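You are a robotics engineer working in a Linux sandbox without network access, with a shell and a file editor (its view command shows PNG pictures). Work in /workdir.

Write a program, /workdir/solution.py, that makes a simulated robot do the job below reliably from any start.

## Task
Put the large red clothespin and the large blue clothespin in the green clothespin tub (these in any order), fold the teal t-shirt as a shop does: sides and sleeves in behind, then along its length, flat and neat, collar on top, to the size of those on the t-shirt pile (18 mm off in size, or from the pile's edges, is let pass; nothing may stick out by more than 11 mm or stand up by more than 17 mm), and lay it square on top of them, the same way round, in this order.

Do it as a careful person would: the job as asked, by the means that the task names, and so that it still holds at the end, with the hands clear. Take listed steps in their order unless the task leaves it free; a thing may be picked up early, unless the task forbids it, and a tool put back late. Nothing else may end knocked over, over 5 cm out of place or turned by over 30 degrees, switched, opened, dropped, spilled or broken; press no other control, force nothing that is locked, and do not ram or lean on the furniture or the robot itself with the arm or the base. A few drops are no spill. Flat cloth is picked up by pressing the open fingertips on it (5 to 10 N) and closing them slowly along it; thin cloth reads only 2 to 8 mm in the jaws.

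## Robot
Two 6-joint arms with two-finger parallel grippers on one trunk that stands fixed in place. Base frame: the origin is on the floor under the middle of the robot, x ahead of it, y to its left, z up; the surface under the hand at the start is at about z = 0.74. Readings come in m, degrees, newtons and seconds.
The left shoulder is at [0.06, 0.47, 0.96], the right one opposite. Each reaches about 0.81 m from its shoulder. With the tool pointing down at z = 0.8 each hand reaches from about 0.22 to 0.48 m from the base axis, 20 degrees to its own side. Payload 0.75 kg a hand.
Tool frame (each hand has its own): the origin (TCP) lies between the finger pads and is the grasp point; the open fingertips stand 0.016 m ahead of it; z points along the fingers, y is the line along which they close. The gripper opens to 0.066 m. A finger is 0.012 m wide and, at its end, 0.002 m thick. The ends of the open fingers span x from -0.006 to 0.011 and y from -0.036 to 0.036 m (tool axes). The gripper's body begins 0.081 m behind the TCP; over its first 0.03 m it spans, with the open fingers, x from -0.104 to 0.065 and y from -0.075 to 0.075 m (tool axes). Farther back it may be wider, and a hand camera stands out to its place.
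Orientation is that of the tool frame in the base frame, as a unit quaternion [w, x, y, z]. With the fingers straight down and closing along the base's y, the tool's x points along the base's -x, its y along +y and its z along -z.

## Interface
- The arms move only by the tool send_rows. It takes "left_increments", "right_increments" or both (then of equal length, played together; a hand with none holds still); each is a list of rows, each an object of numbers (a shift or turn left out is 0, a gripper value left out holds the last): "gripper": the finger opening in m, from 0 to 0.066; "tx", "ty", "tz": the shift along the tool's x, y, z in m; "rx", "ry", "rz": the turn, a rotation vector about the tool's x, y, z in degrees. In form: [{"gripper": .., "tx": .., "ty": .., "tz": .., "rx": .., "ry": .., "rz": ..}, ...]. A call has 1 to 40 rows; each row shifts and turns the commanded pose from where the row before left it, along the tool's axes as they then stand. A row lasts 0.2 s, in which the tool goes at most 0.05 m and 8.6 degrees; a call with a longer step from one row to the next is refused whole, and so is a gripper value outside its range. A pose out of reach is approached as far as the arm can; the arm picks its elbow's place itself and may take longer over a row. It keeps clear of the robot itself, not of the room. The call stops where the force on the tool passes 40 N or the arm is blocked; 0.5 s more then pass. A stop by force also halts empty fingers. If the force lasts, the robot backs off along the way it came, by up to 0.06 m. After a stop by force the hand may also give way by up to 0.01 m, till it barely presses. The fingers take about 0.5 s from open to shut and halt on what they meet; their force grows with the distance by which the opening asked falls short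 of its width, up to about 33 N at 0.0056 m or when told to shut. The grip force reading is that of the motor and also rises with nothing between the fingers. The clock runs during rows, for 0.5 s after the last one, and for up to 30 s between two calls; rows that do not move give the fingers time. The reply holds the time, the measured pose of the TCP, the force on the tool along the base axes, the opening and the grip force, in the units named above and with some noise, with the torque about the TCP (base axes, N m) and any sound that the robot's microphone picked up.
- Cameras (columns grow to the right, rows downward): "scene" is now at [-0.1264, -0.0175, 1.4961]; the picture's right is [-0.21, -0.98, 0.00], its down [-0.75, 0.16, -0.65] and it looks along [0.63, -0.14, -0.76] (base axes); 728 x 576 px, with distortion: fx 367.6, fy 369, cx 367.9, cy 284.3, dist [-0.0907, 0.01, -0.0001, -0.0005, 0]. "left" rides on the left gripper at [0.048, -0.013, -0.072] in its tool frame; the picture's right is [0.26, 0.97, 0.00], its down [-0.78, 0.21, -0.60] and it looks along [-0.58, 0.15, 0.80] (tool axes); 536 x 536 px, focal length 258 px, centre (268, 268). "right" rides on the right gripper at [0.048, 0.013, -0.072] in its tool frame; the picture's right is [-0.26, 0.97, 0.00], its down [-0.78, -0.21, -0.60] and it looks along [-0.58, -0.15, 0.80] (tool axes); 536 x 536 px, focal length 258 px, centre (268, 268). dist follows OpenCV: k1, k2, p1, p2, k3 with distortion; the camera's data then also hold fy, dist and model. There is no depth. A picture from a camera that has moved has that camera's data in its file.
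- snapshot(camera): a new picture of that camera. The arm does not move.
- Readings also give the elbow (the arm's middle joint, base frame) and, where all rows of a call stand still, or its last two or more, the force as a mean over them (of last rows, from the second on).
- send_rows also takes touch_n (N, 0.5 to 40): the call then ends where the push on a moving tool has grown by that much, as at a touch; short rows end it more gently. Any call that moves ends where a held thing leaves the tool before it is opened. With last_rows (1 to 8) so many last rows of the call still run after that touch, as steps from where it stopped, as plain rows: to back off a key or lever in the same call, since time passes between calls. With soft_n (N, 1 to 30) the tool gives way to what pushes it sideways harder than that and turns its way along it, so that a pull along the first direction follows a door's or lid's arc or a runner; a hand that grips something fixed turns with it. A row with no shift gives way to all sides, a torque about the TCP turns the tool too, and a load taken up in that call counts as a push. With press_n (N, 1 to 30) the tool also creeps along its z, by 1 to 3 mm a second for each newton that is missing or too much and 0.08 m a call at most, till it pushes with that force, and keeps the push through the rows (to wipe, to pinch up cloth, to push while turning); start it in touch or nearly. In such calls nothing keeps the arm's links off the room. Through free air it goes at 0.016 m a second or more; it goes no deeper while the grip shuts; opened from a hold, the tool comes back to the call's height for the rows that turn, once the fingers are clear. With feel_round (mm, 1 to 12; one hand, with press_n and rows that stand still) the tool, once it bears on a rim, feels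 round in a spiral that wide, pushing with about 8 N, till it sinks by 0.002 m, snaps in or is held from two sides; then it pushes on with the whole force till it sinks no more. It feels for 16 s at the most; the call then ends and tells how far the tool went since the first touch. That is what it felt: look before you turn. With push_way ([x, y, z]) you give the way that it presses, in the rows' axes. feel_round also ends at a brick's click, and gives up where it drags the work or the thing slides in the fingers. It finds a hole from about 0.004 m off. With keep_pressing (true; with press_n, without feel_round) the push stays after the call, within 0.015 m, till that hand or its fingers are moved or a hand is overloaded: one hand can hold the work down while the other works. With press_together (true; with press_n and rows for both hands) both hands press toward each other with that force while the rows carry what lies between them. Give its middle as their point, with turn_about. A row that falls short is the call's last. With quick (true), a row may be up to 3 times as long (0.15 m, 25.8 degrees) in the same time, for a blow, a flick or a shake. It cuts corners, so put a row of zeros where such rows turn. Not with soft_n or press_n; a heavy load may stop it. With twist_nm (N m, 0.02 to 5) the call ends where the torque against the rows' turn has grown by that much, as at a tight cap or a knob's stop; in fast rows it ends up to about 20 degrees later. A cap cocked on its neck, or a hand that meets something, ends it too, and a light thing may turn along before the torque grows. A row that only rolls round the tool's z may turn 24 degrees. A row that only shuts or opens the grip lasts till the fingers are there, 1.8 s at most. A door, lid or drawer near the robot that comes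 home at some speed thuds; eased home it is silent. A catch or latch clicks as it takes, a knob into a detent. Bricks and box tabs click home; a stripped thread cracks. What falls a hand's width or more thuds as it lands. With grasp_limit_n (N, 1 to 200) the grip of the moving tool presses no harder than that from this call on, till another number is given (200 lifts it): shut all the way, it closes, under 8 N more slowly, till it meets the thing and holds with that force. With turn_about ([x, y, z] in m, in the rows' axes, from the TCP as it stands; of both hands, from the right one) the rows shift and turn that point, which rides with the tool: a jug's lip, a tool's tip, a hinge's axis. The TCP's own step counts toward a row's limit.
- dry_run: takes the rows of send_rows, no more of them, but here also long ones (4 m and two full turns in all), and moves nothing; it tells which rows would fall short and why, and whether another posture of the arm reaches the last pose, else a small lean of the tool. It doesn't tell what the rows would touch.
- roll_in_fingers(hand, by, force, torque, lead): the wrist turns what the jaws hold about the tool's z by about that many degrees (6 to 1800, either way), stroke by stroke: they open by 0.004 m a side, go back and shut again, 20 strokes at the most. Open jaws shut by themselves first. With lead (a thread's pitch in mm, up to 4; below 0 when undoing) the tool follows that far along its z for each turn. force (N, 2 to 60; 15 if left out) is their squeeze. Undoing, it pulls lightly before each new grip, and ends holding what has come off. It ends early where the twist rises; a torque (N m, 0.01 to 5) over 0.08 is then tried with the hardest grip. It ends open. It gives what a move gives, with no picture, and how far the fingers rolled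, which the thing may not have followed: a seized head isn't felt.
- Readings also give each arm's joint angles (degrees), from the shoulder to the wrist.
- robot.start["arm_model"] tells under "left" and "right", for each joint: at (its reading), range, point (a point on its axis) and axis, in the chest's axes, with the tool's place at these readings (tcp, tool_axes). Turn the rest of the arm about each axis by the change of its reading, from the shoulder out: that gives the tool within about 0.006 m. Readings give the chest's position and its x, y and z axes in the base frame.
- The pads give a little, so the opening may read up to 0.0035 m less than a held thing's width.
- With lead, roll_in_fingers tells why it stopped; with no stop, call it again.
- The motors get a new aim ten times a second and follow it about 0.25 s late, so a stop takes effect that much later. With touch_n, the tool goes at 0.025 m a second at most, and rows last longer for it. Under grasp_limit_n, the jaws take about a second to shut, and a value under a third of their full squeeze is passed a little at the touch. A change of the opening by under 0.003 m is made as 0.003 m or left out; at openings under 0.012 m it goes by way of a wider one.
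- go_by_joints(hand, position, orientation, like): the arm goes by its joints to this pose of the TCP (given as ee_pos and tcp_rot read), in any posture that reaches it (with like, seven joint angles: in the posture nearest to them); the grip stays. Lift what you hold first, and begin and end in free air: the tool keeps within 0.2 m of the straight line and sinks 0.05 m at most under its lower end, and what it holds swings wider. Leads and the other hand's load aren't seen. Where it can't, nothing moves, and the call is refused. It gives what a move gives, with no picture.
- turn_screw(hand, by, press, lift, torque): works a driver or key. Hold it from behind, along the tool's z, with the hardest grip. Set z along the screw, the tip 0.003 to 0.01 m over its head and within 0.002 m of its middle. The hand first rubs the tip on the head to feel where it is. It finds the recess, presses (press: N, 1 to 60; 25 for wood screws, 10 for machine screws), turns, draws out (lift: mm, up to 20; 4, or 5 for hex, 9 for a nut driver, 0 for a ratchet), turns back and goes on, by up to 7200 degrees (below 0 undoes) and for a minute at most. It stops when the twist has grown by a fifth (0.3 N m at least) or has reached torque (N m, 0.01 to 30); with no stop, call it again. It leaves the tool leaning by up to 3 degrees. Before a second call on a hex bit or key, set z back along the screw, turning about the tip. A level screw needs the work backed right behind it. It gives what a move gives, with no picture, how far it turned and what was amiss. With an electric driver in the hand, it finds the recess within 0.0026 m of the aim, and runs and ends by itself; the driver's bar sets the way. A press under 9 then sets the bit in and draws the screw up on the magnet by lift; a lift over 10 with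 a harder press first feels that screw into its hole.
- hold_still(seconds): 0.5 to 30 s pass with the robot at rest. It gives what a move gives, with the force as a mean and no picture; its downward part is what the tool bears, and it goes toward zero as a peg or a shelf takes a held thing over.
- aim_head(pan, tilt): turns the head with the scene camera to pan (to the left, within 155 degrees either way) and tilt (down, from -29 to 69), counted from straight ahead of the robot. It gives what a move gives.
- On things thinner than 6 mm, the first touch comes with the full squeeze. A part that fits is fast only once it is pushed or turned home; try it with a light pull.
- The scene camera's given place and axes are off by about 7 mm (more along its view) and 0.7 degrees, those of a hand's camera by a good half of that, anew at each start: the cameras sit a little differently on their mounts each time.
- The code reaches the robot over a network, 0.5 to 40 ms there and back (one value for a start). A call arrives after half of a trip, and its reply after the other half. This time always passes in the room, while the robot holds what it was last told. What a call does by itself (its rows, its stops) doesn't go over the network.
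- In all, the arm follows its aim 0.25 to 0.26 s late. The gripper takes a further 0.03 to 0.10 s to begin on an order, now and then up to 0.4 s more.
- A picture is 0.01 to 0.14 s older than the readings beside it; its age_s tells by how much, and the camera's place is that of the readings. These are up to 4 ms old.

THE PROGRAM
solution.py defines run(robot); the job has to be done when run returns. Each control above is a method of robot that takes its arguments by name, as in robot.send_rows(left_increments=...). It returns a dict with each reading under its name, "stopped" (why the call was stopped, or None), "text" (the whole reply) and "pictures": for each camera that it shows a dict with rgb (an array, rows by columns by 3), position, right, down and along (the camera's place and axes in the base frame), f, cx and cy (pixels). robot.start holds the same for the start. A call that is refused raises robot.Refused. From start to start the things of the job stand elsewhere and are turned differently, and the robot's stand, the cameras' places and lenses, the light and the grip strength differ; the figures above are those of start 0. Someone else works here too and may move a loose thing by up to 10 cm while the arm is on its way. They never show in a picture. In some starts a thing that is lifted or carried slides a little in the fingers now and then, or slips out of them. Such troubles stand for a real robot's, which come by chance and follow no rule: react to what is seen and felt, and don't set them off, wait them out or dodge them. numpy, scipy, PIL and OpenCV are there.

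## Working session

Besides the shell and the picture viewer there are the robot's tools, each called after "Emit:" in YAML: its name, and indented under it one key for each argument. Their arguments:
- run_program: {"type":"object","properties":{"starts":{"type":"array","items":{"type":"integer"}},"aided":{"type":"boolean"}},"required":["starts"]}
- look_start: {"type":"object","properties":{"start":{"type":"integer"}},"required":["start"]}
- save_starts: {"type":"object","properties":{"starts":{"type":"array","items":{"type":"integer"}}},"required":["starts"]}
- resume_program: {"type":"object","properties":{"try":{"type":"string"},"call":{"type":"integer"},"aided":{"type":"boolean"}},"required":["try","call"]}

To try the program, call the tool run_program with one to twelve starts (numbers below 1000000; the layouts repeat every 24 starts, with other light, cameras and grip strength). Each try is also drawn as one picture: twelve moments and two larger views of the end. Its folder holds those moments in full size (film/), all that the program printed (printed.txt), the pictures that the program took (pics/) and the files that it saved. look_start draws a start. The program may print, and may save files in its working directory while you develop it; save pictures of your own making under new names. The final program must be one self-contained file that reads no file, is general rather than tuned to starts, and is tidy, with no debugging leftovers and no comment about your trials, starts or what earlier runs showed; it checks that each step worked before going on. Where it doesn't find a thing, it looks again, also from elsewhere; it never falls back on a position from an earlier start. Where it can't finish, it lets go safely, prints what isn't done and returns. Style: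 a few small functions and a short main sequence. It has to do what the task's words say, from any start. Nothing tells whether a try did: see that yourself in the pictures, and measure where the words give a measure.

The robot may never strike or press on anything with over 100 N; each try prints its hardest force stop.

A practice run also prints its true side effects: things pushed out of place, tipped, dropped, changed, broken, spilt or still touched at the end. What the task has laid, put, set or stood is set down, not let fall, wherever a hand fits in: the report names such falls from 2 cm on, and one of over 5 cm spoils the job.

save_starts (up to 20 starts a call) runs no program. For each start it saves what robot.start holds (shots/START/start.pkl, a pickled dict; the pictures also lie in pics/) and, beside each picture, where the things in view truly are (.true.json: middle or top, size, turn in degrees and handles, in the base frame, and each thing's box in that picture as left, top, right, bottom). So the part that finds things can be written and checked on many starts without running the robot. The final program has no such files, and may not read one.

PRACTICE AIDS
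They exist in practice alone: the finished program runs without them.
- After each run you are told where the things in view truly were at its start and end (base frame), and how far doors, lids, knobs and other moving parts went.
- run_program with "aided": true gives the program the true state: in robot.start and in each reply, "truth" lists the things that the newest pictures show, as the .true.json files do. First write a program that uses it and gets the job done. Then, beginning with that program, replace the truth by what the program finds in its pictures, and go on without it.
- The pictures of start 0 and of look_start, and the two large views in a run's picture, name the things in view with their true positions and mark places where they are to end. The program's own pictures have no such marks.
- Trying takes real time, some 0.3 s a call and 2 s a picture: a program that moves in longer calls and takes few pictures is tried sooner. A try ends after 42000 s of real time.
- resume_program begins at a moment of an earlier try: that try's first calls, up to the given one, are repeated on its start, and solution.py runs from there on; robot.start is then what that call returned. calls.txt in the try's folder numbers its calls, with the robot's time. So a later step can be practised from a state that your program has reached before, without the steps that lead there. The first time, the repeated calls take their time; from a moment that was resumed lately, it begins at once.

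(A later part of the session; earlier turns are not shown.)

```bash
cd /workdir; cat src/b_sight.py
```

```text
# ---------------------------------------------------------------- pictures

def white_of(rgb):
    least = rgb.min(2)
    return np.median(rgb[least >= np.percentile(least, 95)], axis=0).astype(np.float32)


def project(pic, points):
    rays = np.asarray(points, float) - pic['position']
    depth = np.maximum(rays @ pic['along'], 1e-3)
    x, y = rays @ pic['right'] / depth, rays @ pic['down'] / depth
    k1, k2, p1, p2, k3 = pic.get('dist', np.zeros(5))
    r2 = np.minimum(x * x + y * y, 4.0)
    gain = 1 + r2 * (k1 + r2 * (k2 + r2 * k3))
    x, y = x * gain + 2 * p1 * x * y + p2 * (r2 + 2 * x * x), y * gain + 2 * p2 * x * y + p1 * (r2 + 2 * y * y)
    return np.stack([pic['cx'] + pic['f'] * x, pic['cy'] + pic.get('fy', pic['f']) * y], -1)


def view_of(pic, points):
    """The white-balanced colours that the picture shows at a grid of points."""
    pixels = project(pic, points).astype(np.float32)
    return cv2.remap(pic['rgb'].astype(np.float32) / pic['white'], pixels[..., 0], pixels[..., 1], cv2.INTER_LINEAR)


def square(half, step):
    steps = np.arange(-half, half + 1) * step
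    return np.stack(np.meshgrid(steps, steps, [0.0], indexing='ij'), -1)[:, :, 0]


def signs(pic, points, colour):
    """1 where the points have this colour, -1 where they show the bare table and 0 where something else is seen."""
    low, high, least = COLOURS[colour]
    hue, sat, val = cv2.split(cv2.cvtColor(cv2.GaussianBlur(view_of(pic, points), (0, 0), 0.8), cv2.COLOR_RGB2HSV))
    coloured = ((hue - low) % 360 < high - low) & (sat > least) & (val > 0.08)
    return np.where(coloured, 1, -1 * ((val > 0.3) & (sat <= least))).astype(np.float32)


def table_edges(pic):
    """The x of the table's front edge and the y of its left edge."""
    view = view_of(pic, GRID + UP * TABLE)
    white = (view.min(2) > 0.6) & (view.min(2) > 0.8 * view.max(2))
    front = np.argmax(white[:, abs(GRID[0, :, 1] + 0.1) < 0.4].mean(1) > 0.3)
    left = np.flatnonzero(white[front + 10:front + 200].mean(0) > 0.3).max(initial=0)
    return GRID[front, 0, 0], GRID[0, left, 1]


def locate(pic, colour, near=None, least=0.55):
    """Middle and yaw of the rigid thing of this colour, or None: a rectangle is fitted to what is seen of it."""
    length, width, *heights = THINGS[colour]
    half = int(np.hypot(length, width) / 2 / CELL) + 8
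    points = GRID if near is None else at(near, 0) + square(half + 70, CELL)
    seen = np.minimum(*(signs(pic, points + UP * z, colour) for z in heights))

    def fit(yaw):
        cells = square(half, CELL)
        beyond = np.maximum(abs(cells @ unit(yaw)) - length / 2, abs(cells @ unit(yaw + 90)) - width / 2)
        inside, around = (beyond < 0) & (beyond > -0.012), (beyond >= 0) & (beyond < 0.012)
        score = cv2.filter2D(seen, -1, (inside / inside.sum() - around / around.sum()).astype(np.float32) / 2)
        return score.max(), yaw, score.argmax()

    rough = max(map(fit, range(-90, 90, 12)))[1]
    score, yaw, cell = max(map(fit, rough + np.arange(-8, 8.1, 1.0 if length > 0.2 else 2.0)))
    return (points.reshape(-1, 3)[cell], yaw) if score > least else None


def offset(scene, close, point, colour):
    """How far from its place in the scene picture a hand's camera finds what lies round this point."""
    wide, narrow = signs(scene, point + square(65, 0.001), colour), signs(close, point + square(40, 0.001), colour)
    weight = np.exp(-(square(40, 1) ** 2).sum(2) / 1250).astype(np.float32)
    score = cv2.matchTemplate(cv2.GaussianBlur(wide, (0, 0), 2), narrow * weight, cv2.TM_CCORR)
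    score /= (abs(narrow) * weight).sum() + 1
    best = (score - 1e-4 * (square(25, 1) ** 2).sum(2)).argmax()
    return -square(25, 0.001).reshape(-1, 3)[best] * (score.flat[best] > 0.7)


def mount_error(pic, pose, opening):
    """How far a hand's camera sits from its given place, told from where it sees the open fingertips."""
    rgb = cv2.GaussianBlur(pic['rgb'].astype(np.float32), (0, 0), 1.0) / white_of(pic['rgb'])
    dark = ((rgb.max(2) < 0.36) & (np.ptp(rgb, axis=2) < 0.06)).astype(np.uint8)
    labels = cv2.connectedComponents(cv2.morphologyEx(dark, cv2.MORPH_OPEN, np.ones((3, 3))))[1]
    rows, columns = np.nonzero(np.isin(labels, labels[400][labels[400] > 0]))
    if not len(rows):
        return np.zeros(3)
    terms, shifts = [], []
    for side in (-1, 1):
        end = pose[:3] + rot(pose).apply([0.0066, side * (opening / 2 + 0.0011), 0.016])
        pixel = project(pic, end)
        score = np.where(np.hypot(columns - pixel[0], rows - pixel[1]) < 35, -rows - side * 0.6 * columns, -1e4)
        apex = score > score.max() - 1.5
        terms += [[-pic['f'], 0, pixel[0] - pic['cx']], [0, -pic['f'], pixel[1] - pic['cy']]]
        shifts += list(([columns[apex].mean(), rows[apex].mean()] - pixel) * ((end - pic['position']) @ pic['along']))
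    error, misfit = np.linalg.lstsq(terms, shifts, rcond=None)[:2]
    return error if misfit[0] < 0.16 else np.zeros(3)


# ---------------------------------------------------------------- the shirt's outline

def cloth(pic, z=TABLE + 0.004):
    mask = (signs(pic, GRID + UP * z, 'teal') > 0).astype(np.uint8)
    line = max(cv2.findContours(mask, cv2.RETR_EXTERNAL, cv2.CHAIN_APPROX_NONE)[0], key=len, default=[])
    need(len(line) > 100, 'the t-shirt is not seen')
    return GRID[line[:, 0, 1], line[:, 0, 0]]


def tip(outline, angle, depth=0.01):
    along = outline @ unit(angle)
    return outline[along > along.max() - depth].mean(0)


def ends(outline, origin, angle, aside):
    """Where a line along this angle, so far to the left of the origin, enters and leaves the outline."""
    off = abs((outline - origin) @ unit(angle + 90) - aside)
    along = (outline[off < off.min() + 0.005] - origin) @ unit(angle)
    return along.min(), along.max()


def hem_angle(outline):
    """The direction from hem to collar and how badly the outline's end there fits an open hem."""
    tree = cKDTree(outline)
    shape = np.array([(0, v) for v in np.linspace(-1, 1, 11)] + [(u, v) for u in np.linspace(0.03, 0.15, 5) for v in (-1, 1)])

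    def misfit(angle):
        u, v = unit(angle), unit(angle + 90)
        start = np.percentile(outline @ u, 5)
        across = outline[outline @ u < start + 0.1] @ v
        origin = u * start + v * (across.max() + across.min()) / 2
        return tree.query(origin + shape[:, :1] * u + shape[:, 1:] * v * 0.168)[0].mean()

    angle = min(range(-270, 90, 3), key=misfit)
    return angle, misfit(angle)


def side_line(outline, angle, side, low=0.04, high=0.19):
    """The hem end and the direction of the shirt's left (1) or right (-1) edge, as seen from the hem."""
    for _ in range(3):
        u, v = outline @ unit(angle), outline @ unit(angle + 90)
        start = np.percentile(u, 6)
        band = (u > start + low) & (u < start + high)
        need(band.any(), 'the t-shirt has no straight edge')
        band &= side * (v - (v[band].max() + v[band].min()) / 2) > 0
        angle += np.degrees(np.polyfit(u[band], v[band], 1)[0])
    return unit(angle) * np.percentile(outline @ unit(angle), 6) + unit(angle + 90) * np.median(outline[band] @ unit(angle + 90)), angle


def collar(outline, origin, angle):
    """The middle between the collar's two points, or None where they do not stand out."""
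    u, v = (outline - origin) @ unit(angle), (outline - origin) @ unit(angle + 90)
    sides = [outline[(s * v > 0.025) & (s * v < 0.085) & (u > 0.4)] for s in (1, -1)]
    if not all(map(len, sides)):
        return None
    a, b = (tip(side, angle, 0.003) for side in sides)
    middle = (a + b) / 2
    notch = (middle - origin) @ unit(angle) - ends(outline, origin, angle, (middle - origin) @ unit(angle + 90))[1]
    return middle if 0.085 < apart(a, b) < 0.13 and notch > 0.007 and abs((a - b) @ unit(angle)) < 0.025 else None


def front_rib(pic, neck, angle):
    """How much darker than the chest the arc is on which the collar's rib lies on the front."""
    arc = np.radians(np.linspace(-55, 55, 23))[:, None]
    radii = np.r_[np.linspace(-0.013, -0.003, 6), np.linspace(0.004, 0.018, 6)]

    def contrast(depth, aside):
        u, v = -(depth + radii) * np.cos(arc), aside + (0.064 + radii) * np.sin(arc)
        grey = view_of(pic, at(neck, TABLE + 0.005) + u[..., None] * unit(angle) + v[..., None] * unit(angle + 90))[..., 1]
        return np.median(1 - grey[:, :6].mean(1) / grey[:, 6:].mean(1))

    return max(contrast(depth, aside) for depth in np.arange(0.066, 0.086, 0.003) for aside in (-0.005, 0, 0.005))
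```

```bash
cd /workdir; wc dev/lib4.py dev/e.py; sed -n 1,420p dev/lib4.py
```

```text
  401  3319 23114 dev/lib4.py
  145  1533  9811 dev/e.py
  546  4852 32925 total
import time, json, re
import numpy as np, cv2
from scipy.spatial.transform import Rotation as Rot

TABLE = 0.74
HANDS = ('left', 'right')
SIDE = {'left': 1, 'right': -1}
OTHER = {'left': 'right', 'right': 'left'}
SHOULDER = {h: np.array([0.06, 0.47 * s, 0.96]) for h, s in SIDE.items()}
DOWN = Rot.from_matrix(np.diag([-1.0, 1.0, -1.0]))
UP = np.array([0.0, 0.0, 1.0])
COLOURS = {'red': (-15, 12, 0.3), 'orange': (14, 27, 0.42), 'green': (110, 155, 0.33), 'teal': (162, 203, 0.22), 'blue': (212, 240, 0.33)}
LAYOUT = {(0.553, 0.215): 0, (0.531, 0.215): 1, (0.615, 0.159): 2, (0.46, 0.087): 3, (0.554, 0.218): 4, (0.544, 0.256): 5, (0.586, 0.096): 6, (0.534, 0.153): 7, (0.541, 0.194): 8, (0.449, 0.037): 9, (0.465, 0.265): 10, (0.522, 0.044): 11, (0.604, 0.17): 12, (0.545, 0.276): 13, (0.592, 0.271): 14, (0.564, 0.336): 15, (0.532, 0.129): 16, (0.576, 0.312): 17, (0.461, 0.0): 18, (0.631, 0.127): 19, (0.571, 0.119): 20, (0.639, 0.137): 21, (0.577, 0.123): 22, (0.463, 0.253): 23}

def print(*a):
    with open('log.txt', 'a') as f: f.write(' '.join(str(np.round(x, 3)) if isinstance(x, (np.ndarray, float)) else str(x) for x in a) + '\n')

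def unit(deg):
    return np.array([np.cos(np.radians(deg)), np.sin(np.radians(deg)), 0.0])

def heading(v):
    return np.degrees(np.arctan2(v[1], v[0]))

def near_angle(a, ref, period=180.0):
    return ref + (a - ref + period / 2) % period - period / 2

def at(p, z):
    return np.array([p[0], p[1], z], float)

def radial(h, p):
    return heading(np.array(p[:2]) - SHOULDER[h][:2])

def rot(pose):
    return Rot.from_rotvec([pose[5], -pose[4], 0], degrees=True) * Rot.from_euler('z', pose[3], degrees=True) * DOWN

def pose_at(p, yaw, tilt=0.0, toward=None):
    return np.array([*p, yaw, *(tilt * unit(yaw if toward is None else toward))[:2]], float)

def strain(h, pose):
    w = pose[:3] - rot(pose).apply(UP * 0.2) - SHOULDER[h]
    far = np.linalg.norm(w)
    upper_arm = np.arcsin(w[2] / far) + np.arccos(min((far ** 2 + 0.0035) / (0.6116 * far), 1))
    return max(far - 0.588, (np.radians(11) - upper_arm) * 0.05)

def moved(h, pose, by=(0, 0, 0), toward=None):
    pose = shifted(pose, by)
    way = np.array([0, 0, 0, 0, *unit(radial(h, pose) if toward is None else toward)[:2]])
    while strain(h, pose) > max(0, strain(h, pose + way)):
        pose = pose + way
    return pose

def reach(h, p, yaw=None, least=0.0, toward=None):
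    toward = radial(h, p) if toward is None else toward
    return moved(h, pose_at(p, radial(h, p) if yaw is None else yaw, least, toward), toward=toward)

def shifted(pose, by):
    return pose + np.array([*by, 0, 0, 0])

def landed(pose, opening=0.0, z=TABLE):
    tips = rot(pose).apply([[x, y * opening / 2, 0.016] for x in (-0.006, 0.011) for y in (-1, 1)])
    return shifted(pose, UP * (z - tips[:, 2].min() - pose[2]))

class Arms:
    def __init__(s, robot):
        s.robot = robot; s.last = robot.start; s.t0 = time.time(); s.n = 0; s.truth = None; s.fix = np.zeros(3)
        s.cmd = {h: np.zeros(6) for h in HANDS}
        s.cmd = {h: s.pose(h) for h in HANDS}
        s.grip = {h: 0.066 for h in HANDS}
        s.white = {c: white_of(p['rgb']) for c, p in robot.start['pictures'].items()}
        s.mount = {'scene': np.zeros(3), **{h: mount_error(robot.start['pictures'][h], s.pose(h), s.width(h)) for h in HANDS}}
        print('mount', s.mount)
    def call(s, name, **kw):
        r = getattr(s.robot, name)(**kw); s.n += 1
        if 'left_ee_pos' in r: s.last = r
        for t in r.get('truth', []):
            if 'teal' in t['name']: s.truth = t
        if r.get('truth'): s.things = r['truth']
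        return r
    def pose(s, h):
        R = Rot.from_quat(np.roll(s.last[h + '_tcp_rot'], -1)); z = R.apply(UP)
        pose = pose_at(s.last[h + '_ee_pos'], 0, np.degrees(np.arccos(np.clip(-z[2], -1, 1))), heading(z))
        pose[3] = near_angle(-np.degrees((rot(pose).inv() * R).as_rotvec()[2]), s.cmd[h][3], 360)
        return pose
    def width(s, h):
        return s.last[h + '_grip_width']
    def play(s, *legs, **kw):
        hands = [h for h in HANDS if any(h in g or h + '_grip' in g for g in legs)] or HANDS
        rows, after = {h: [] for h in hands}, []
        for i, g in enumerate(legs):
            goal = {h: np.array([*g.get(h, []), *s.cmd[h][len(g.get(h, [])):]], float) for h in hands}
            n = g.get('rows', 1)
            for h in hands:
                turn = 4 * max((rot(a).inv() * rot(b)).magnitude() for a, b in zip(*(np.linspace(s.cmd[h], goal[h], 5)[k:k + 4] for k in (0, 1))))
                n = max(n, int(np.ceil(max(np.linalg.norm((goal[h] - s.cmd[h])[:3]) / g.get('step', 0.045), np.degrees(turn) / 8))))
            for h in hands:
                way = np.linspace(s.cmd[h], goal[h], n + 1)
                grips = np.linspace(s.grip[h], g.get(h + '_grip', s.grip[h]), n + 1)
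                for a, b, grip in zip(way, way[1:], grips[1:]):
                    back = rot(a).inv()
                    row = dict(zip(('tx', 'ty', 'tz', 'rx', 'ry', 'rz'), map(float, [*back.apply((b - a)[:3]), *(back * rot(b)).as_rotvec(degrees=True)])))
                    rows[h].append({**row, 'gripper': float(grip)} if grip != grips[0] else row)
                s.cmd[h], s.grip[h] = goal[h], grips[-1]
            after += [(i + 1, dict(s.cmd))] * n
        for k in range(0, len(after), 40):
            r = s.call('send_rows', **{h + '_increments': rows[h][k:k + 40] for h in hands}, **kw)
            s.report(hands)
            short = re.search(r'out of reach.*?row (\d+)', r['text'])
            if r['stopped'] or short:
                rest, s.cmd = after[k + int(short[1]) - 1] if short else (len(legs), s.cmd)
                for h in hands: s.cmd[h], s.grip[h] = s.pose(h), s.grip[h] if s.grip[h] == 0 and s.width(h) < 0.012 else min(s.width(h), 0.066)
                return not r['stopped'] and rest < len(legs) and s.play(*legs[rest:], **kw)
        return True
    def report(s, hs):
        for h in hs:
            p = s.pose(h)
            print(f"#{s.n} t={s.last['t']} r={time.time()-s.t0:.0f} {h[0]} {np.round(p[:3],3)} {np.round(p[3:]).astype(int)} err={np.round((p-s.cmd[h])[:3]*1000).astype(int)} F={s.last[h+'_wrist_force']} w={s.width(h)}")
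        x = ' | '.join(l for l in s.last['text'].split('\n') if not l.startswith(('left_', 'right_', 'chest', 'head', 'stops so far', 'left joints', 'right joints', 't:')))
        if x: print('   !!', x[:150])
    def snap(s, cam='scene', tag=None):
        pic = s.call('snapshot', camera=cam)['pictures'][cam]
        pic = {**pic, 'white': s.white[cam], 'position': np.array(pic['position']) + (s.fix if cam == 'scene' else s.mount[cam] @ [pic['right'], pic['down'], pic['along']])}
        t = s.truth
        print(f"#{s.n} snap {cam} {tag}", *([f"own={t['own_corners']} neck={t['neck']} open={t['lies_open']} top={t['top_z']}", t.get('corners') if tag and tag.startswith(('end', 'pack')) else ''] if t and cam == 'scene' else []))
        if tag: np.savez_compressed(f'tag_{tag}.npz', white=s.white[cam], **{k: np.array(v) for k, v in pic.items() if k in ('rgb', 'position', 'right', 'down', 'along', 'f', 'fy', 'cx', 'cy', 'dist')})
        return pic

def white_of(rgb):
    least = rgb.min(2)
    return np.median(rgb[least >= np.percentile(least, 95)], axis=0).astype(np.float32)

def project(pic, points):
    d = np.asarray(points, float) - pic['position']
    depth = np.maximum(d @ pic['along'], 1e-3)
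    x, y = d @ pic['right'] / depth, d @ pic['down'] / depth
    k1, k2, p1, p2, k3 = pic.get('dist', np.zeros(5))
    r2 = np.minimum(x * x + y * y, 4.0)
    gain = 1 + r2 * (k1 + r2 * (k2 + r2 * k3))
    return np.stack([pic['cx'] + pic['f'] * (x * gain + 2 * p1 * x * y + p2 * (r2 + 2 * x * x)),
                     pic['cy'] + pic.get('fy', pic['f']) * (y * gain + 2 * p2 * x * y + p1 * (r2 + 2 * y * y))], -1)

RES = 0.002
GRID = np.stack(np.meshgrid(np.arange(0.1, 1.0, RES), np.arange(-1.0, 0.75, RES), indexing='ij'), -1)

def top_view(pic, z):
    uv = project(pic, np.dstack([GRID, np.full(GRID.shape[:2], z)])).astype(np.float32)
    return cv2.remap(pic['rgb'].astype(np.float32) / pic['white'], uv[..., 0], uv[..., 1], cv2.INTER_LINEAR)

def colour_mask(view, colour):
    low, high, least = COLOURS[colour]
    hue, sat, val = cv2.split(cv2.cvtColor(cv2.GaussianBlur(view, (0, 0), 0.8), cv2.COLOR_RGB2HSV))
    return (((hue - low) % 360 < high - low) & (sat > least) & (val > 0.08)).astype(np.uint8)

def largest(mask):
    n, labels, stats, _ = cv2.connectedComponentsWithStats(mask)
    return (labels == 1 + np.argmax(stats[1:, 4])).astype(np.uint8) if n > 1 else mask

def outline(mask):
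    c = max(cv2.findContours(mask, cv2.RETR_EXTERNAL, cv2.CHAIN_APPROX_NONE)[0], key=len)[:, 0]
    return np.c_[GRID[c[:, 1], c[:, 0]], np.zeros(len(c))]

def cloth(pic, z=TABLE + 0.004):
    return outline(largest(colour_mask(top_view(pic, z), 'teal')))

def table_front(pic):
    view = top_view(pic, TABLE)
    white = (view.min(2) > 0.6) & (view.min(2) > 0.8 * view.max(2))
    return GRID[np.argmax(white[:, abs(GRID[0, :, 1] + 0.1) < 0.4].mean(1) > 0.3), 0, 0]

def tip(C, way, depth=0.01):
    d = C @ way
    return C[d > d.max() - depth].mean(0)

def strip_frame(C, ang=0.0, lo=0.04, hi=0.19):
    for _ in range(4):
        U, V = C @ unit(ang), C @ unit(ang + 90)
        u0 = np.percentile(U, 6)
        band = (U > u0 + lo) & (U < u0 + hi)
        mid = (V[band].max() + V[band].min()) / 2
        sides = [band & (s * (V - mid) > 0) for s in (1, -1)]
        turn = np.degrees(np.mean([np.polyfit(U[k], V[k], 1)[0] for k in sides]))
        ang += turn
    a, b = (np.median(V[k]) for k in sides)
    return unit(ang) * u0 + unit(ang + 90) * (a + b) / 2, ang, (a - b) / 2, U.max() - u0

def pile_of(pic):
    C = outline(largest(colour_mask(top_view(pic, TABLE + 0.04), 'orange') * (GRID[..., 1] < 0.05) * (GRID[..., 0] < 0.85)).astype(np.uint8))
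    c, size, ang = cv2.minAreaRect(C[:, :2].astype(np.float32))
    yaw = near_angle(ang, 0, 90)
    return at(c, 0), yaw, np.ptp(C @ unit(yaw)), np.ptp(C @ unit(yaw + 90))

def park(A, hands=HANDS):
    A.play({h: moved(h, A.cmd[h], UP * 0.07) for h in hands}, {h: pose_at([0.33, 0.50 * SIDE[h], 1.0], 0) for h in hands})

def mount_error(pic, pose, opening):
    rgb = cv2.GaussianBlur(pic['rgb'].astype(np.float32), (0, 0), 1.0) / white_of(pic['rgb'])
    dark = cv2.morphologyEx(((rgb.max(2) < 0.36) & (np.ptp(rgb, axis=2) < 0.06)).astype(np.uint8), cv2.MORPH_OPEN, np.ones((3, 3)))
    labels = cv2.connectedComponents(dark)[1]
    v, u = np.nonzero(np.isin(labels, labels[400][labels[400] > 0]))
    terms, shifts = [], []
    for side in (-1, 1):
        end = pose[:3] + rot(pose).apply([0.0066, side * (opening / 2 + 0.0011), 0.016])
        q = project(pic, end)
        score = np.where(np.hypot(u - q[0], v - q[1]) < 35, -v - side * 0.6 * u, -1e4)
        apex = score > score.max() - 1.5
        terms += [[-pic['f'], 0, q[0] - pic['cx']], [0, -pic['f'], q[1] - pic['cy']]]
        shifts += list((np.array([u[apex].mean(), v[apex].mean()]) - q) * ((end - pic['position']) @ pic['along']))
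    error, misfit = np.linalg.lstsq(terms, shifts, rcond=None)[:2]
    return error if misfit[0] < 0.16 else np.zeros(3)

def patch(pic, centre, half, colour):
    steps = np.arange(-half, half + 1) * 0.001
    uv = project(pic, centre + np.stack(np.meshgrid(steps, steps, [0], indexing='ij'), -1)[:, :, 0]).astype(np.float32)
    view = cv2.remap(pic['rgb'].astype(np.float32) / pic['white'], uv[..., 0], uv[..., 1], cv2.INTER_LINEAR)
    on = colour_mask(view, colour).astype(np.float32)
    return on - (1 - on) * (view.max(2) > 0.3)

def offset(scene, near, point, colour):
    wide, close = patch(scene, point, 65, colour), patch(near, point, 40, colour)
    steps = np.arange(-40, 41)
    weight = np.exp(-(steps[:, None] ** 2 + steps ** 2) / 1250).astype(np.float32)
    score = cv2.matchTemplate(cv2.GaussianBlur(wide, (0, 0), 2), close * weight, cv2.TM_CCORR) / ((abs(close) * weight).sum() + 1)
    steps = steps[15:-15]
    i, j = np.unravel_index((score - 1e-4 * (steps[:, None] ** 2 + steps ** 2)).argmax(), score.shape)
    print('offset', -steps[i], -steps[j], float(score[i, j]))
    return -np.array([steps[i], steps[j], 0]) * 0.001 * (score[i, j] > 0.7)

def tips_at(pose, p):
    return shifted(pose, at(p, 0) - at(pose[:3] + rot(pose).apply([0.002, 0, 0.016]), 0))

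def pinch(A, poses, opening=0.04, press=0.010, z=TABLE, over=0.07, tag=None, scene=None, thick=0.005, ends=None):
    shut = {h: landed(tips_at(p, p), 0, z) for h, p in poses.items()}
    shut = {h: tips_at(moved(h, p, -UP * 0.005), poses[h]) for h, p in shut.items()}
    low = {h: landed(p, opening, z) for h, p in shut.items()}
    sweep = {h: tips_at(ends[h], ends[h]) - shut[h] if ends else np.zeros(6) for h in low}
    A.play({**{h: moved(h, p, UP * over) for h, p in low.items()}, **{h + '_grip': opening for h in low}}, {h: moved(h, p, UP * (0.015 + thick)) for h, p in low.items()})
    A.off = {h: np.zeros(3) if scene is None else offset(scene, A.snap(h, tag and tag + 'pre' + h[0]), at(poses[h], z + thick), 'teal') for h in low}
    aim = {h: shifted(p, at((A.cmd[h] - A.pose(h))[:3] * 0.6 + A.off[h], 0)) for h, p in low.items()}
    down = lambda w, depth: {**{h: landed(p + sweep[h] * (1 - w / opening), w, z - depth) for h, p in aim.items()}, **{h + '_grip': w for h in aim}}
    A.play(down(opening, -0.008 - thick), {**down(opening, press - 0.003), 'step': 0.015}, *[{**down(w, press + 0.003), 'rows': 3} for w in ([opening / 2 + 0.007, 0.014] if ends else [0.014])], down(0.0, press))
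    if tag: [A.snap(h, tag + h[0]) for h in low]
    print('pinched', tag, [A.width(h) for h in low])
    return all(0.0008 < A.width(h) < 0.025 for h in low)

def both(x, half, z, least=0, y=0.0, yaw=None):
    return {h: reach(h, [x, y + s * half, z], yaw, least) for h, s in SIDE.items()}

def toward(p, q, d):
    v = at(q, 0) - at(p, 0)
    return np.array(p, float) + v / np.linalg.norm(v) * d

def clear_table(A, T):
    tub, tyaw = np.array(T['peg tub']['top']), T['peg tub']['yaw']
    h = 'left'
    up = lambda d: moved(h, A.cmd[h], UP * d)
    for k, name in enumerate(['large red clothespin', 'large blue clothespin']):
        p = at(T[name]['centre'], 0.757)
        P = reach(h, p, near_angle(T[name]['yaw'], radial(h, p)))
        A.play(dict(left=moved(h, P, UP * 0.1), left_grip=0.05), dict(left=moved(h, P, UP * 0.03)), dict(left=P, step=0.015), dict(left_grip=0.0))
        yaw = near_angle(tyaw, radial(h, tub))
        Q = reach(h, at(tub + unit(yaw + 90) * (0.016 if k else -0.016), 0.763), yaw)
        A.play(dict(left=up(0.08)), dict(left=moved(h, Q, UP * 0.08)), dict(left=Q, step=0.02), dict(left_grip=0.028), dict(left=moved(h, Q, UP * 0.08)))
    Q = reach(h, at(tub + unit(yaw + 90) * 0.048, 0.777), yaw)
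    A.play(dict(left=moved(h, Q, UP * 0.07), left_grip=0.035), dict(left=Q, step=0.02), dict(left_grip=0.0))
    Q2 = moved(h, Q, at([0.66, 0.43] - tub[:2], 0))
    A.play(dict(left=up(0.013)), dict(left=moved(h, Q2, UP * 0.013), step=0.03), dict(left=Q2), dict(left_grip=0.035), dict(left=moved(h, Q2, UP * 0.08)))

def let_go(A, opening=0.03):
    A.play({**{h + '_grip': opening for h in HANDS}, **{h: shifted(A.cmd[h], UP * 0.003) for h in HANDS}, 'rows': 2})
    park(A)

def open_by_sleeves(A, bite=0.04):
    A.snap(tag='heap')
    a, b, s = 'left', 'right', -1
    p = toward(at(A.truth['own_corners'][2], 0.76), A.truth['centre'], 0.010)
    pinch(A, {a: reach(a, p, least=10)}, bite)
    A.play({a: reach(a, [0.45, -0.05 * s, 1.0], least=30), b: pose_at([0.42, 0.30 * s, 0.96], -75 * s, 30)}, {a: reach(a, [0.42, -0.03 * s, 1.38], least=70), b: pose_at([0.45, 0.15 * s, 0.90], -90 * s, 80), b + '_grip': 0.066}, dict(rows=3))
    for k in range(3):
        A.snap(tag='hang'); A.snap(b, 'hangb')
        p = np.array(A.truth['own_corners'][3]) + [0, 0.012 * k, 0.008 * k]
        A.play({b: p + [0, 0.05 * s, -0.02]}, {b: p + [0, -0.008 * s, -0.02]}, {b: p + [0, -0.008 * s, 0.02], 'step': 0.02}, {b: p + [0, -0.008 * s, 0.023], b + '_grip': 0.0}, dict(rows=2))
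        if A.width(b) > 0.0008: break
        A.play({b: pose_at([0.45, 0.15 * s, 0.90], -90 * s, 80), b + '_grip': 0.066})
    d = np.linalg.norm((A.pose('left') - A.pose('right'))[:3]); print('d', d)
    v = np.array([0, 0.7 * s, -0.7]) * (d / 2 - 0.03); m = np.array([0.48, 0, 1.19])
    A.play({b: pose_at(m + v, -70 * s, 55), a: reach(a, m - v, least=60)}, both(0.68, d / 2, 1.17), dict(rows=1))
    A.snap(tag='stretch')
    A.play(both(0.58, d / 2, 1.03, 20), both(0.44, d / 2, 0.87), both(0.29, d / 2, 0.785))
    let_go(A, 0.04)
    return A.snap(tag='lay1')

def open_by_hem(A, bite=0.04, y=0.0, end=0.665):
    for k in range(2):
        hem = sorted(A.truth['own_corners'][:2], key=lambda p: -p[1])
        c = np.mean([np.mean(hem, 0), A.truth['neck']], 0)
        pts = {h: toward(at(p, 0.76), c, 0.012) for h, p in zip(HANDS, hem)}
        if pinch(A, {h: reach(h, p) for h, p in pts.items()}, bite): break
        let_go(A); A.snap()
    half = np.linalg.norm(pts['left'] - pts['right']) / 2
    print('half', half)
    A.play(both(0.47, half, 1.0, 20, y), both(0.32, half, 1.27, 35, y), both(0.20, half, 1.27, 35, y), dict(rows=2))
    A.play(both(0.28, half, 1.16, 25, y), both(end - 0.17, half, 0.91, 20, y), both(end - 0.04, half, 0.79, 20, y), both(end, half, 0.765, 20, y))
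    let_go(A)
    return A.snap(tag='flat')

W, L = 0.215, 0.244
GIVE = np.stack(np.meshgrid(np.arange(-30, 73, 3), np.arange(-39, 55, 3), np.arange(-20, 21, 5)), -1).reshape(-1, 3)

def square(h, p, yaw):
    way = near_angle(yaw, radial(h, p))
    return reach(h, p, yaw, toward=way if abs(way - radial(h, p)) < 50 else None)

def pair(mid, span, ang, z, yaws, least=0):
    return {h: reach(h, at(at(mid, 0) + unit(ang) * s * span / 2, z), yaws[h], least) for h, s in SIDE.items()}

def edge_line(C, ang, side, lo=0.04, hi=0.19):
    for _ in range(3):
        U, V = C @ unit(ang), C @ unit(ang + 90)
        u0 = np.percentile(U, 6)
        band = (U > u0 + lo) & (U < u0 + hi)
        k = band & (side * (V - (V[band].max() + V[band].min()) / 2) > 0)
        ang += np.degrees(np.polyfit(U[k], V[k], 1)[0])
    return unit(ang) * u0 + unit(ang + 90) * np.median((C @ unit(ang + 90))[k]), ang

def collar(C, o, u, v):
    V = (C - o) @ v; mid = V[(C @ u) > (C @ u).max() - 0.03]; mid = (mid.max() + mid.min()) / 2
    a, b = (tip(C[(s * (V - mid) > 0.02) & (s * (V - mid) < 0.09)], u, 0.003) for s in (1, -1))
    print('collar', a, b, float(np.linalg.norm(a - b)), float((a + b - 2 * o) @ v / 2))
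    return (a + b) / 2

def push_pile(A, c, yaw, goal, gyaw, tilt):
    turn = np.radians(gyaw - yaw); mean = (yaw + gyaw) / 2
    step = (goal - c) / np.sinc(turn / 2 / np.pi)
    du, dv = step @ unit(mean), step @ unit(mean + 90); s = np.sign(dv)
    if abs(dv) < 0.01: return
    e = np.clip((0.008 * turn - s * W / 2 * du) / dv, -0.06, 0.06); print('push', du, dv, turn, e)
    legs = []
    for t, back in [(0, 0.035)] + [(t, 0.004) for t in np.linspace(0, 1, 8)]:
        a = yaw + t * (gyaw - yaw); m = (yaw + a) / 2
        p = c + (unit(m) * du + unit(m + 90) * dv) * t * np.sinc(t * turn / 2 / np.pi) + unit(a) * e - unit(a + 90) * s * (W / 2 + back + 0.008)
        pose = moved('right', pose_at(at(p, 0.76), a + 90 * s, tilt, a + 90 * s), toward=a)
        opening = min(0.066, 0.007 / (1e-6 + abs(rot(pose).apply([0, 1, 0])[2])))
        legs.append(dict(right=landed(tips_at(pose, p), opening, TABLE + 0.002), right_grip=opening, step=0.02))
    out = shifted(legs[-1]['right'], -unit(gyaw + 90) * s * 0.025)
    A.play(dict(right=moved('right', legs[0]['right'], UP * 0.12), right_grip=legs[0]['right_grip']), *legs, dict(right=out), dict(right=moved('right', out, UP * 0.12)))

def see_pile(A, tag):
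    A.play(dict(right=reach('right', [0.60, -0.60, 1.12], 0)))
    pic = A.snap(tag=tag); c, yaw, a, b = pile_of(pic); print('pile', c, yaw, a, b)
    return c, yaw, pic

def ends(C, o, u, v, across):
    d = abs((C - o) @ v - across); k = d < d.min() + 0.006
    return ((C[k] - o) @ u).min(), ((C[k] - o) @ u).max()

def turn_across(A, pic, near, y0):
    C = cloth(pic); o, ang, half, length = strip_frame(C, 180); print('frame', o, ang, half, length)
    u, v = unit(ang), -unit(ang + 90)
    lo, hi = ends(C, o, u, v, 0.15)
    pts = {'left': o + v * (half - 0.016) + u * (lo + 0.016), 'right': o + v * 0.145 + u * min(hi - 0.012, o[0] - near - 0.005)}
    while np.linalg.norm((pts['left'] - SHOULDER['left'])[:2]) > 0.68: pts['left'] += u * 0.003
    P = {h: reach(h, at(p, 0.76)) for h, p in pts.items()}
    for k in range(2):
        if pinch(A, P, 0.04, scene=pic): break
    span = np.linalg.norm(pts['left'] - pts['right']); a0 = ang - 180
    yaws = lambda a: {h: P[h][3] + (a - a0) * 0.5 for h in HANDS}
    m = (pts['left'] + pts['right']) / 2; y0 -= span / 2
    A.play(pair(m, span, a0 + 10, 0.90, yaws(a0 + 10)), pair([0.48, 0.06], span, 50, 1.15, yaws(50), 20), pair([0.68, y0], span, 92, 1.20, yaws(90), 20), dict(rows=2),
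           *[{**pair([near + x, y0], span, 92, z, yaws(90)), 'step': 0.04} for x, z in ((0.36, 1.10), (0.18, 0.91), (0.04, 0.79), (0, 0.768))])
    let_go(A)
    return A.snap(tag='R')

def pose_of(tips, R, yaw):
    z = R.apply(UP)
    pose = pose_at(tips - R.apply([0.002, 0, 0.016]), 0, np.degrees(np.arccos(np.clip(-z[2], -1, 1))), heading(z))
    pose[3] = near_angle(-np.degrees((rot(pose).inv() * R).as_rotvec()[2]), yaw, 360)
    return pose

def tips(pose):
    return pose[:3] + rot(pose).apply([0.002, 0, 0.016])

def wrist(h, p, R):
    w = p - R.apply(UP * 0.216) - SHOULDER[h]; far = np.linalg.norm(w, axis=1)
    rise = np.arcsin(w[:, 2] / far); way = np.arctan2(w[:, 1], w[:, 0])
    slope = rise - np.arccos(np.minimum((far ** 2 - 0.0035) / (0.6 * far), 1))
    forearm = Rot.from_euler('ZY', np.c_[way, -np.pi / 2 - slope]) * DOWN
    return (far, np.degrees(way), *(forearm.inv() * R).as_euler('ZYZ', degrees=True).T)

def hover(A, pic, poses, pts, opening, tag, thick=0.008):
    A.play({**{h: moved(h, p, UP * 0.08) for h, p in poses.items()}, **{h + '_grip': opening for h in poses}}, {h: shifted(p, UP * 0.028) for h, p in poses.items()})
    for h in poses: A.off[h] = offset(pic, A.snap(h, tag + 'pre' + h[0]), at(pts[h], TABLE + thick), 'teal')
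    return {h: at((A.cmd[h] - A.pose(h))[:3] * 0.6 + A.off[h], 0) for h in poses}

def holding(h, p, ang, yaw, out=0, pitch=0, cost=(1, 1, 2)):
    tries = GIVE[np.argsort(np.linalg.norm(GIVE * cost, axis=1))] + [out, pitch, ang]
    for some in np.split(tries, [30, 600]):
        R = Rot.from_euler('xyz', some * [-SIDE[h], -1, 1], degrees=True) * Rot.from_euler('z', yaw, degrees=True) * DOWN
        far, arm, q4, q5, q6 = wrist(h, p, R)
        for i in np.flatnonzero((far < 0.588) & (R.apply(UP)[:, 2] < -0.1) & (abs(q4) < 105) & ((q5 * np.cos(np.radians(q4)) > 12) | (q5 > 42)) & (abs(near_angle(-q6, ang + yaw - arm, 360)) < 166)):
            pose = pose_of(p, R[i], ang + yaw)
            if strain(h, pose) <= 0: return pose
    return reach(h, p, ang + yaw)
```

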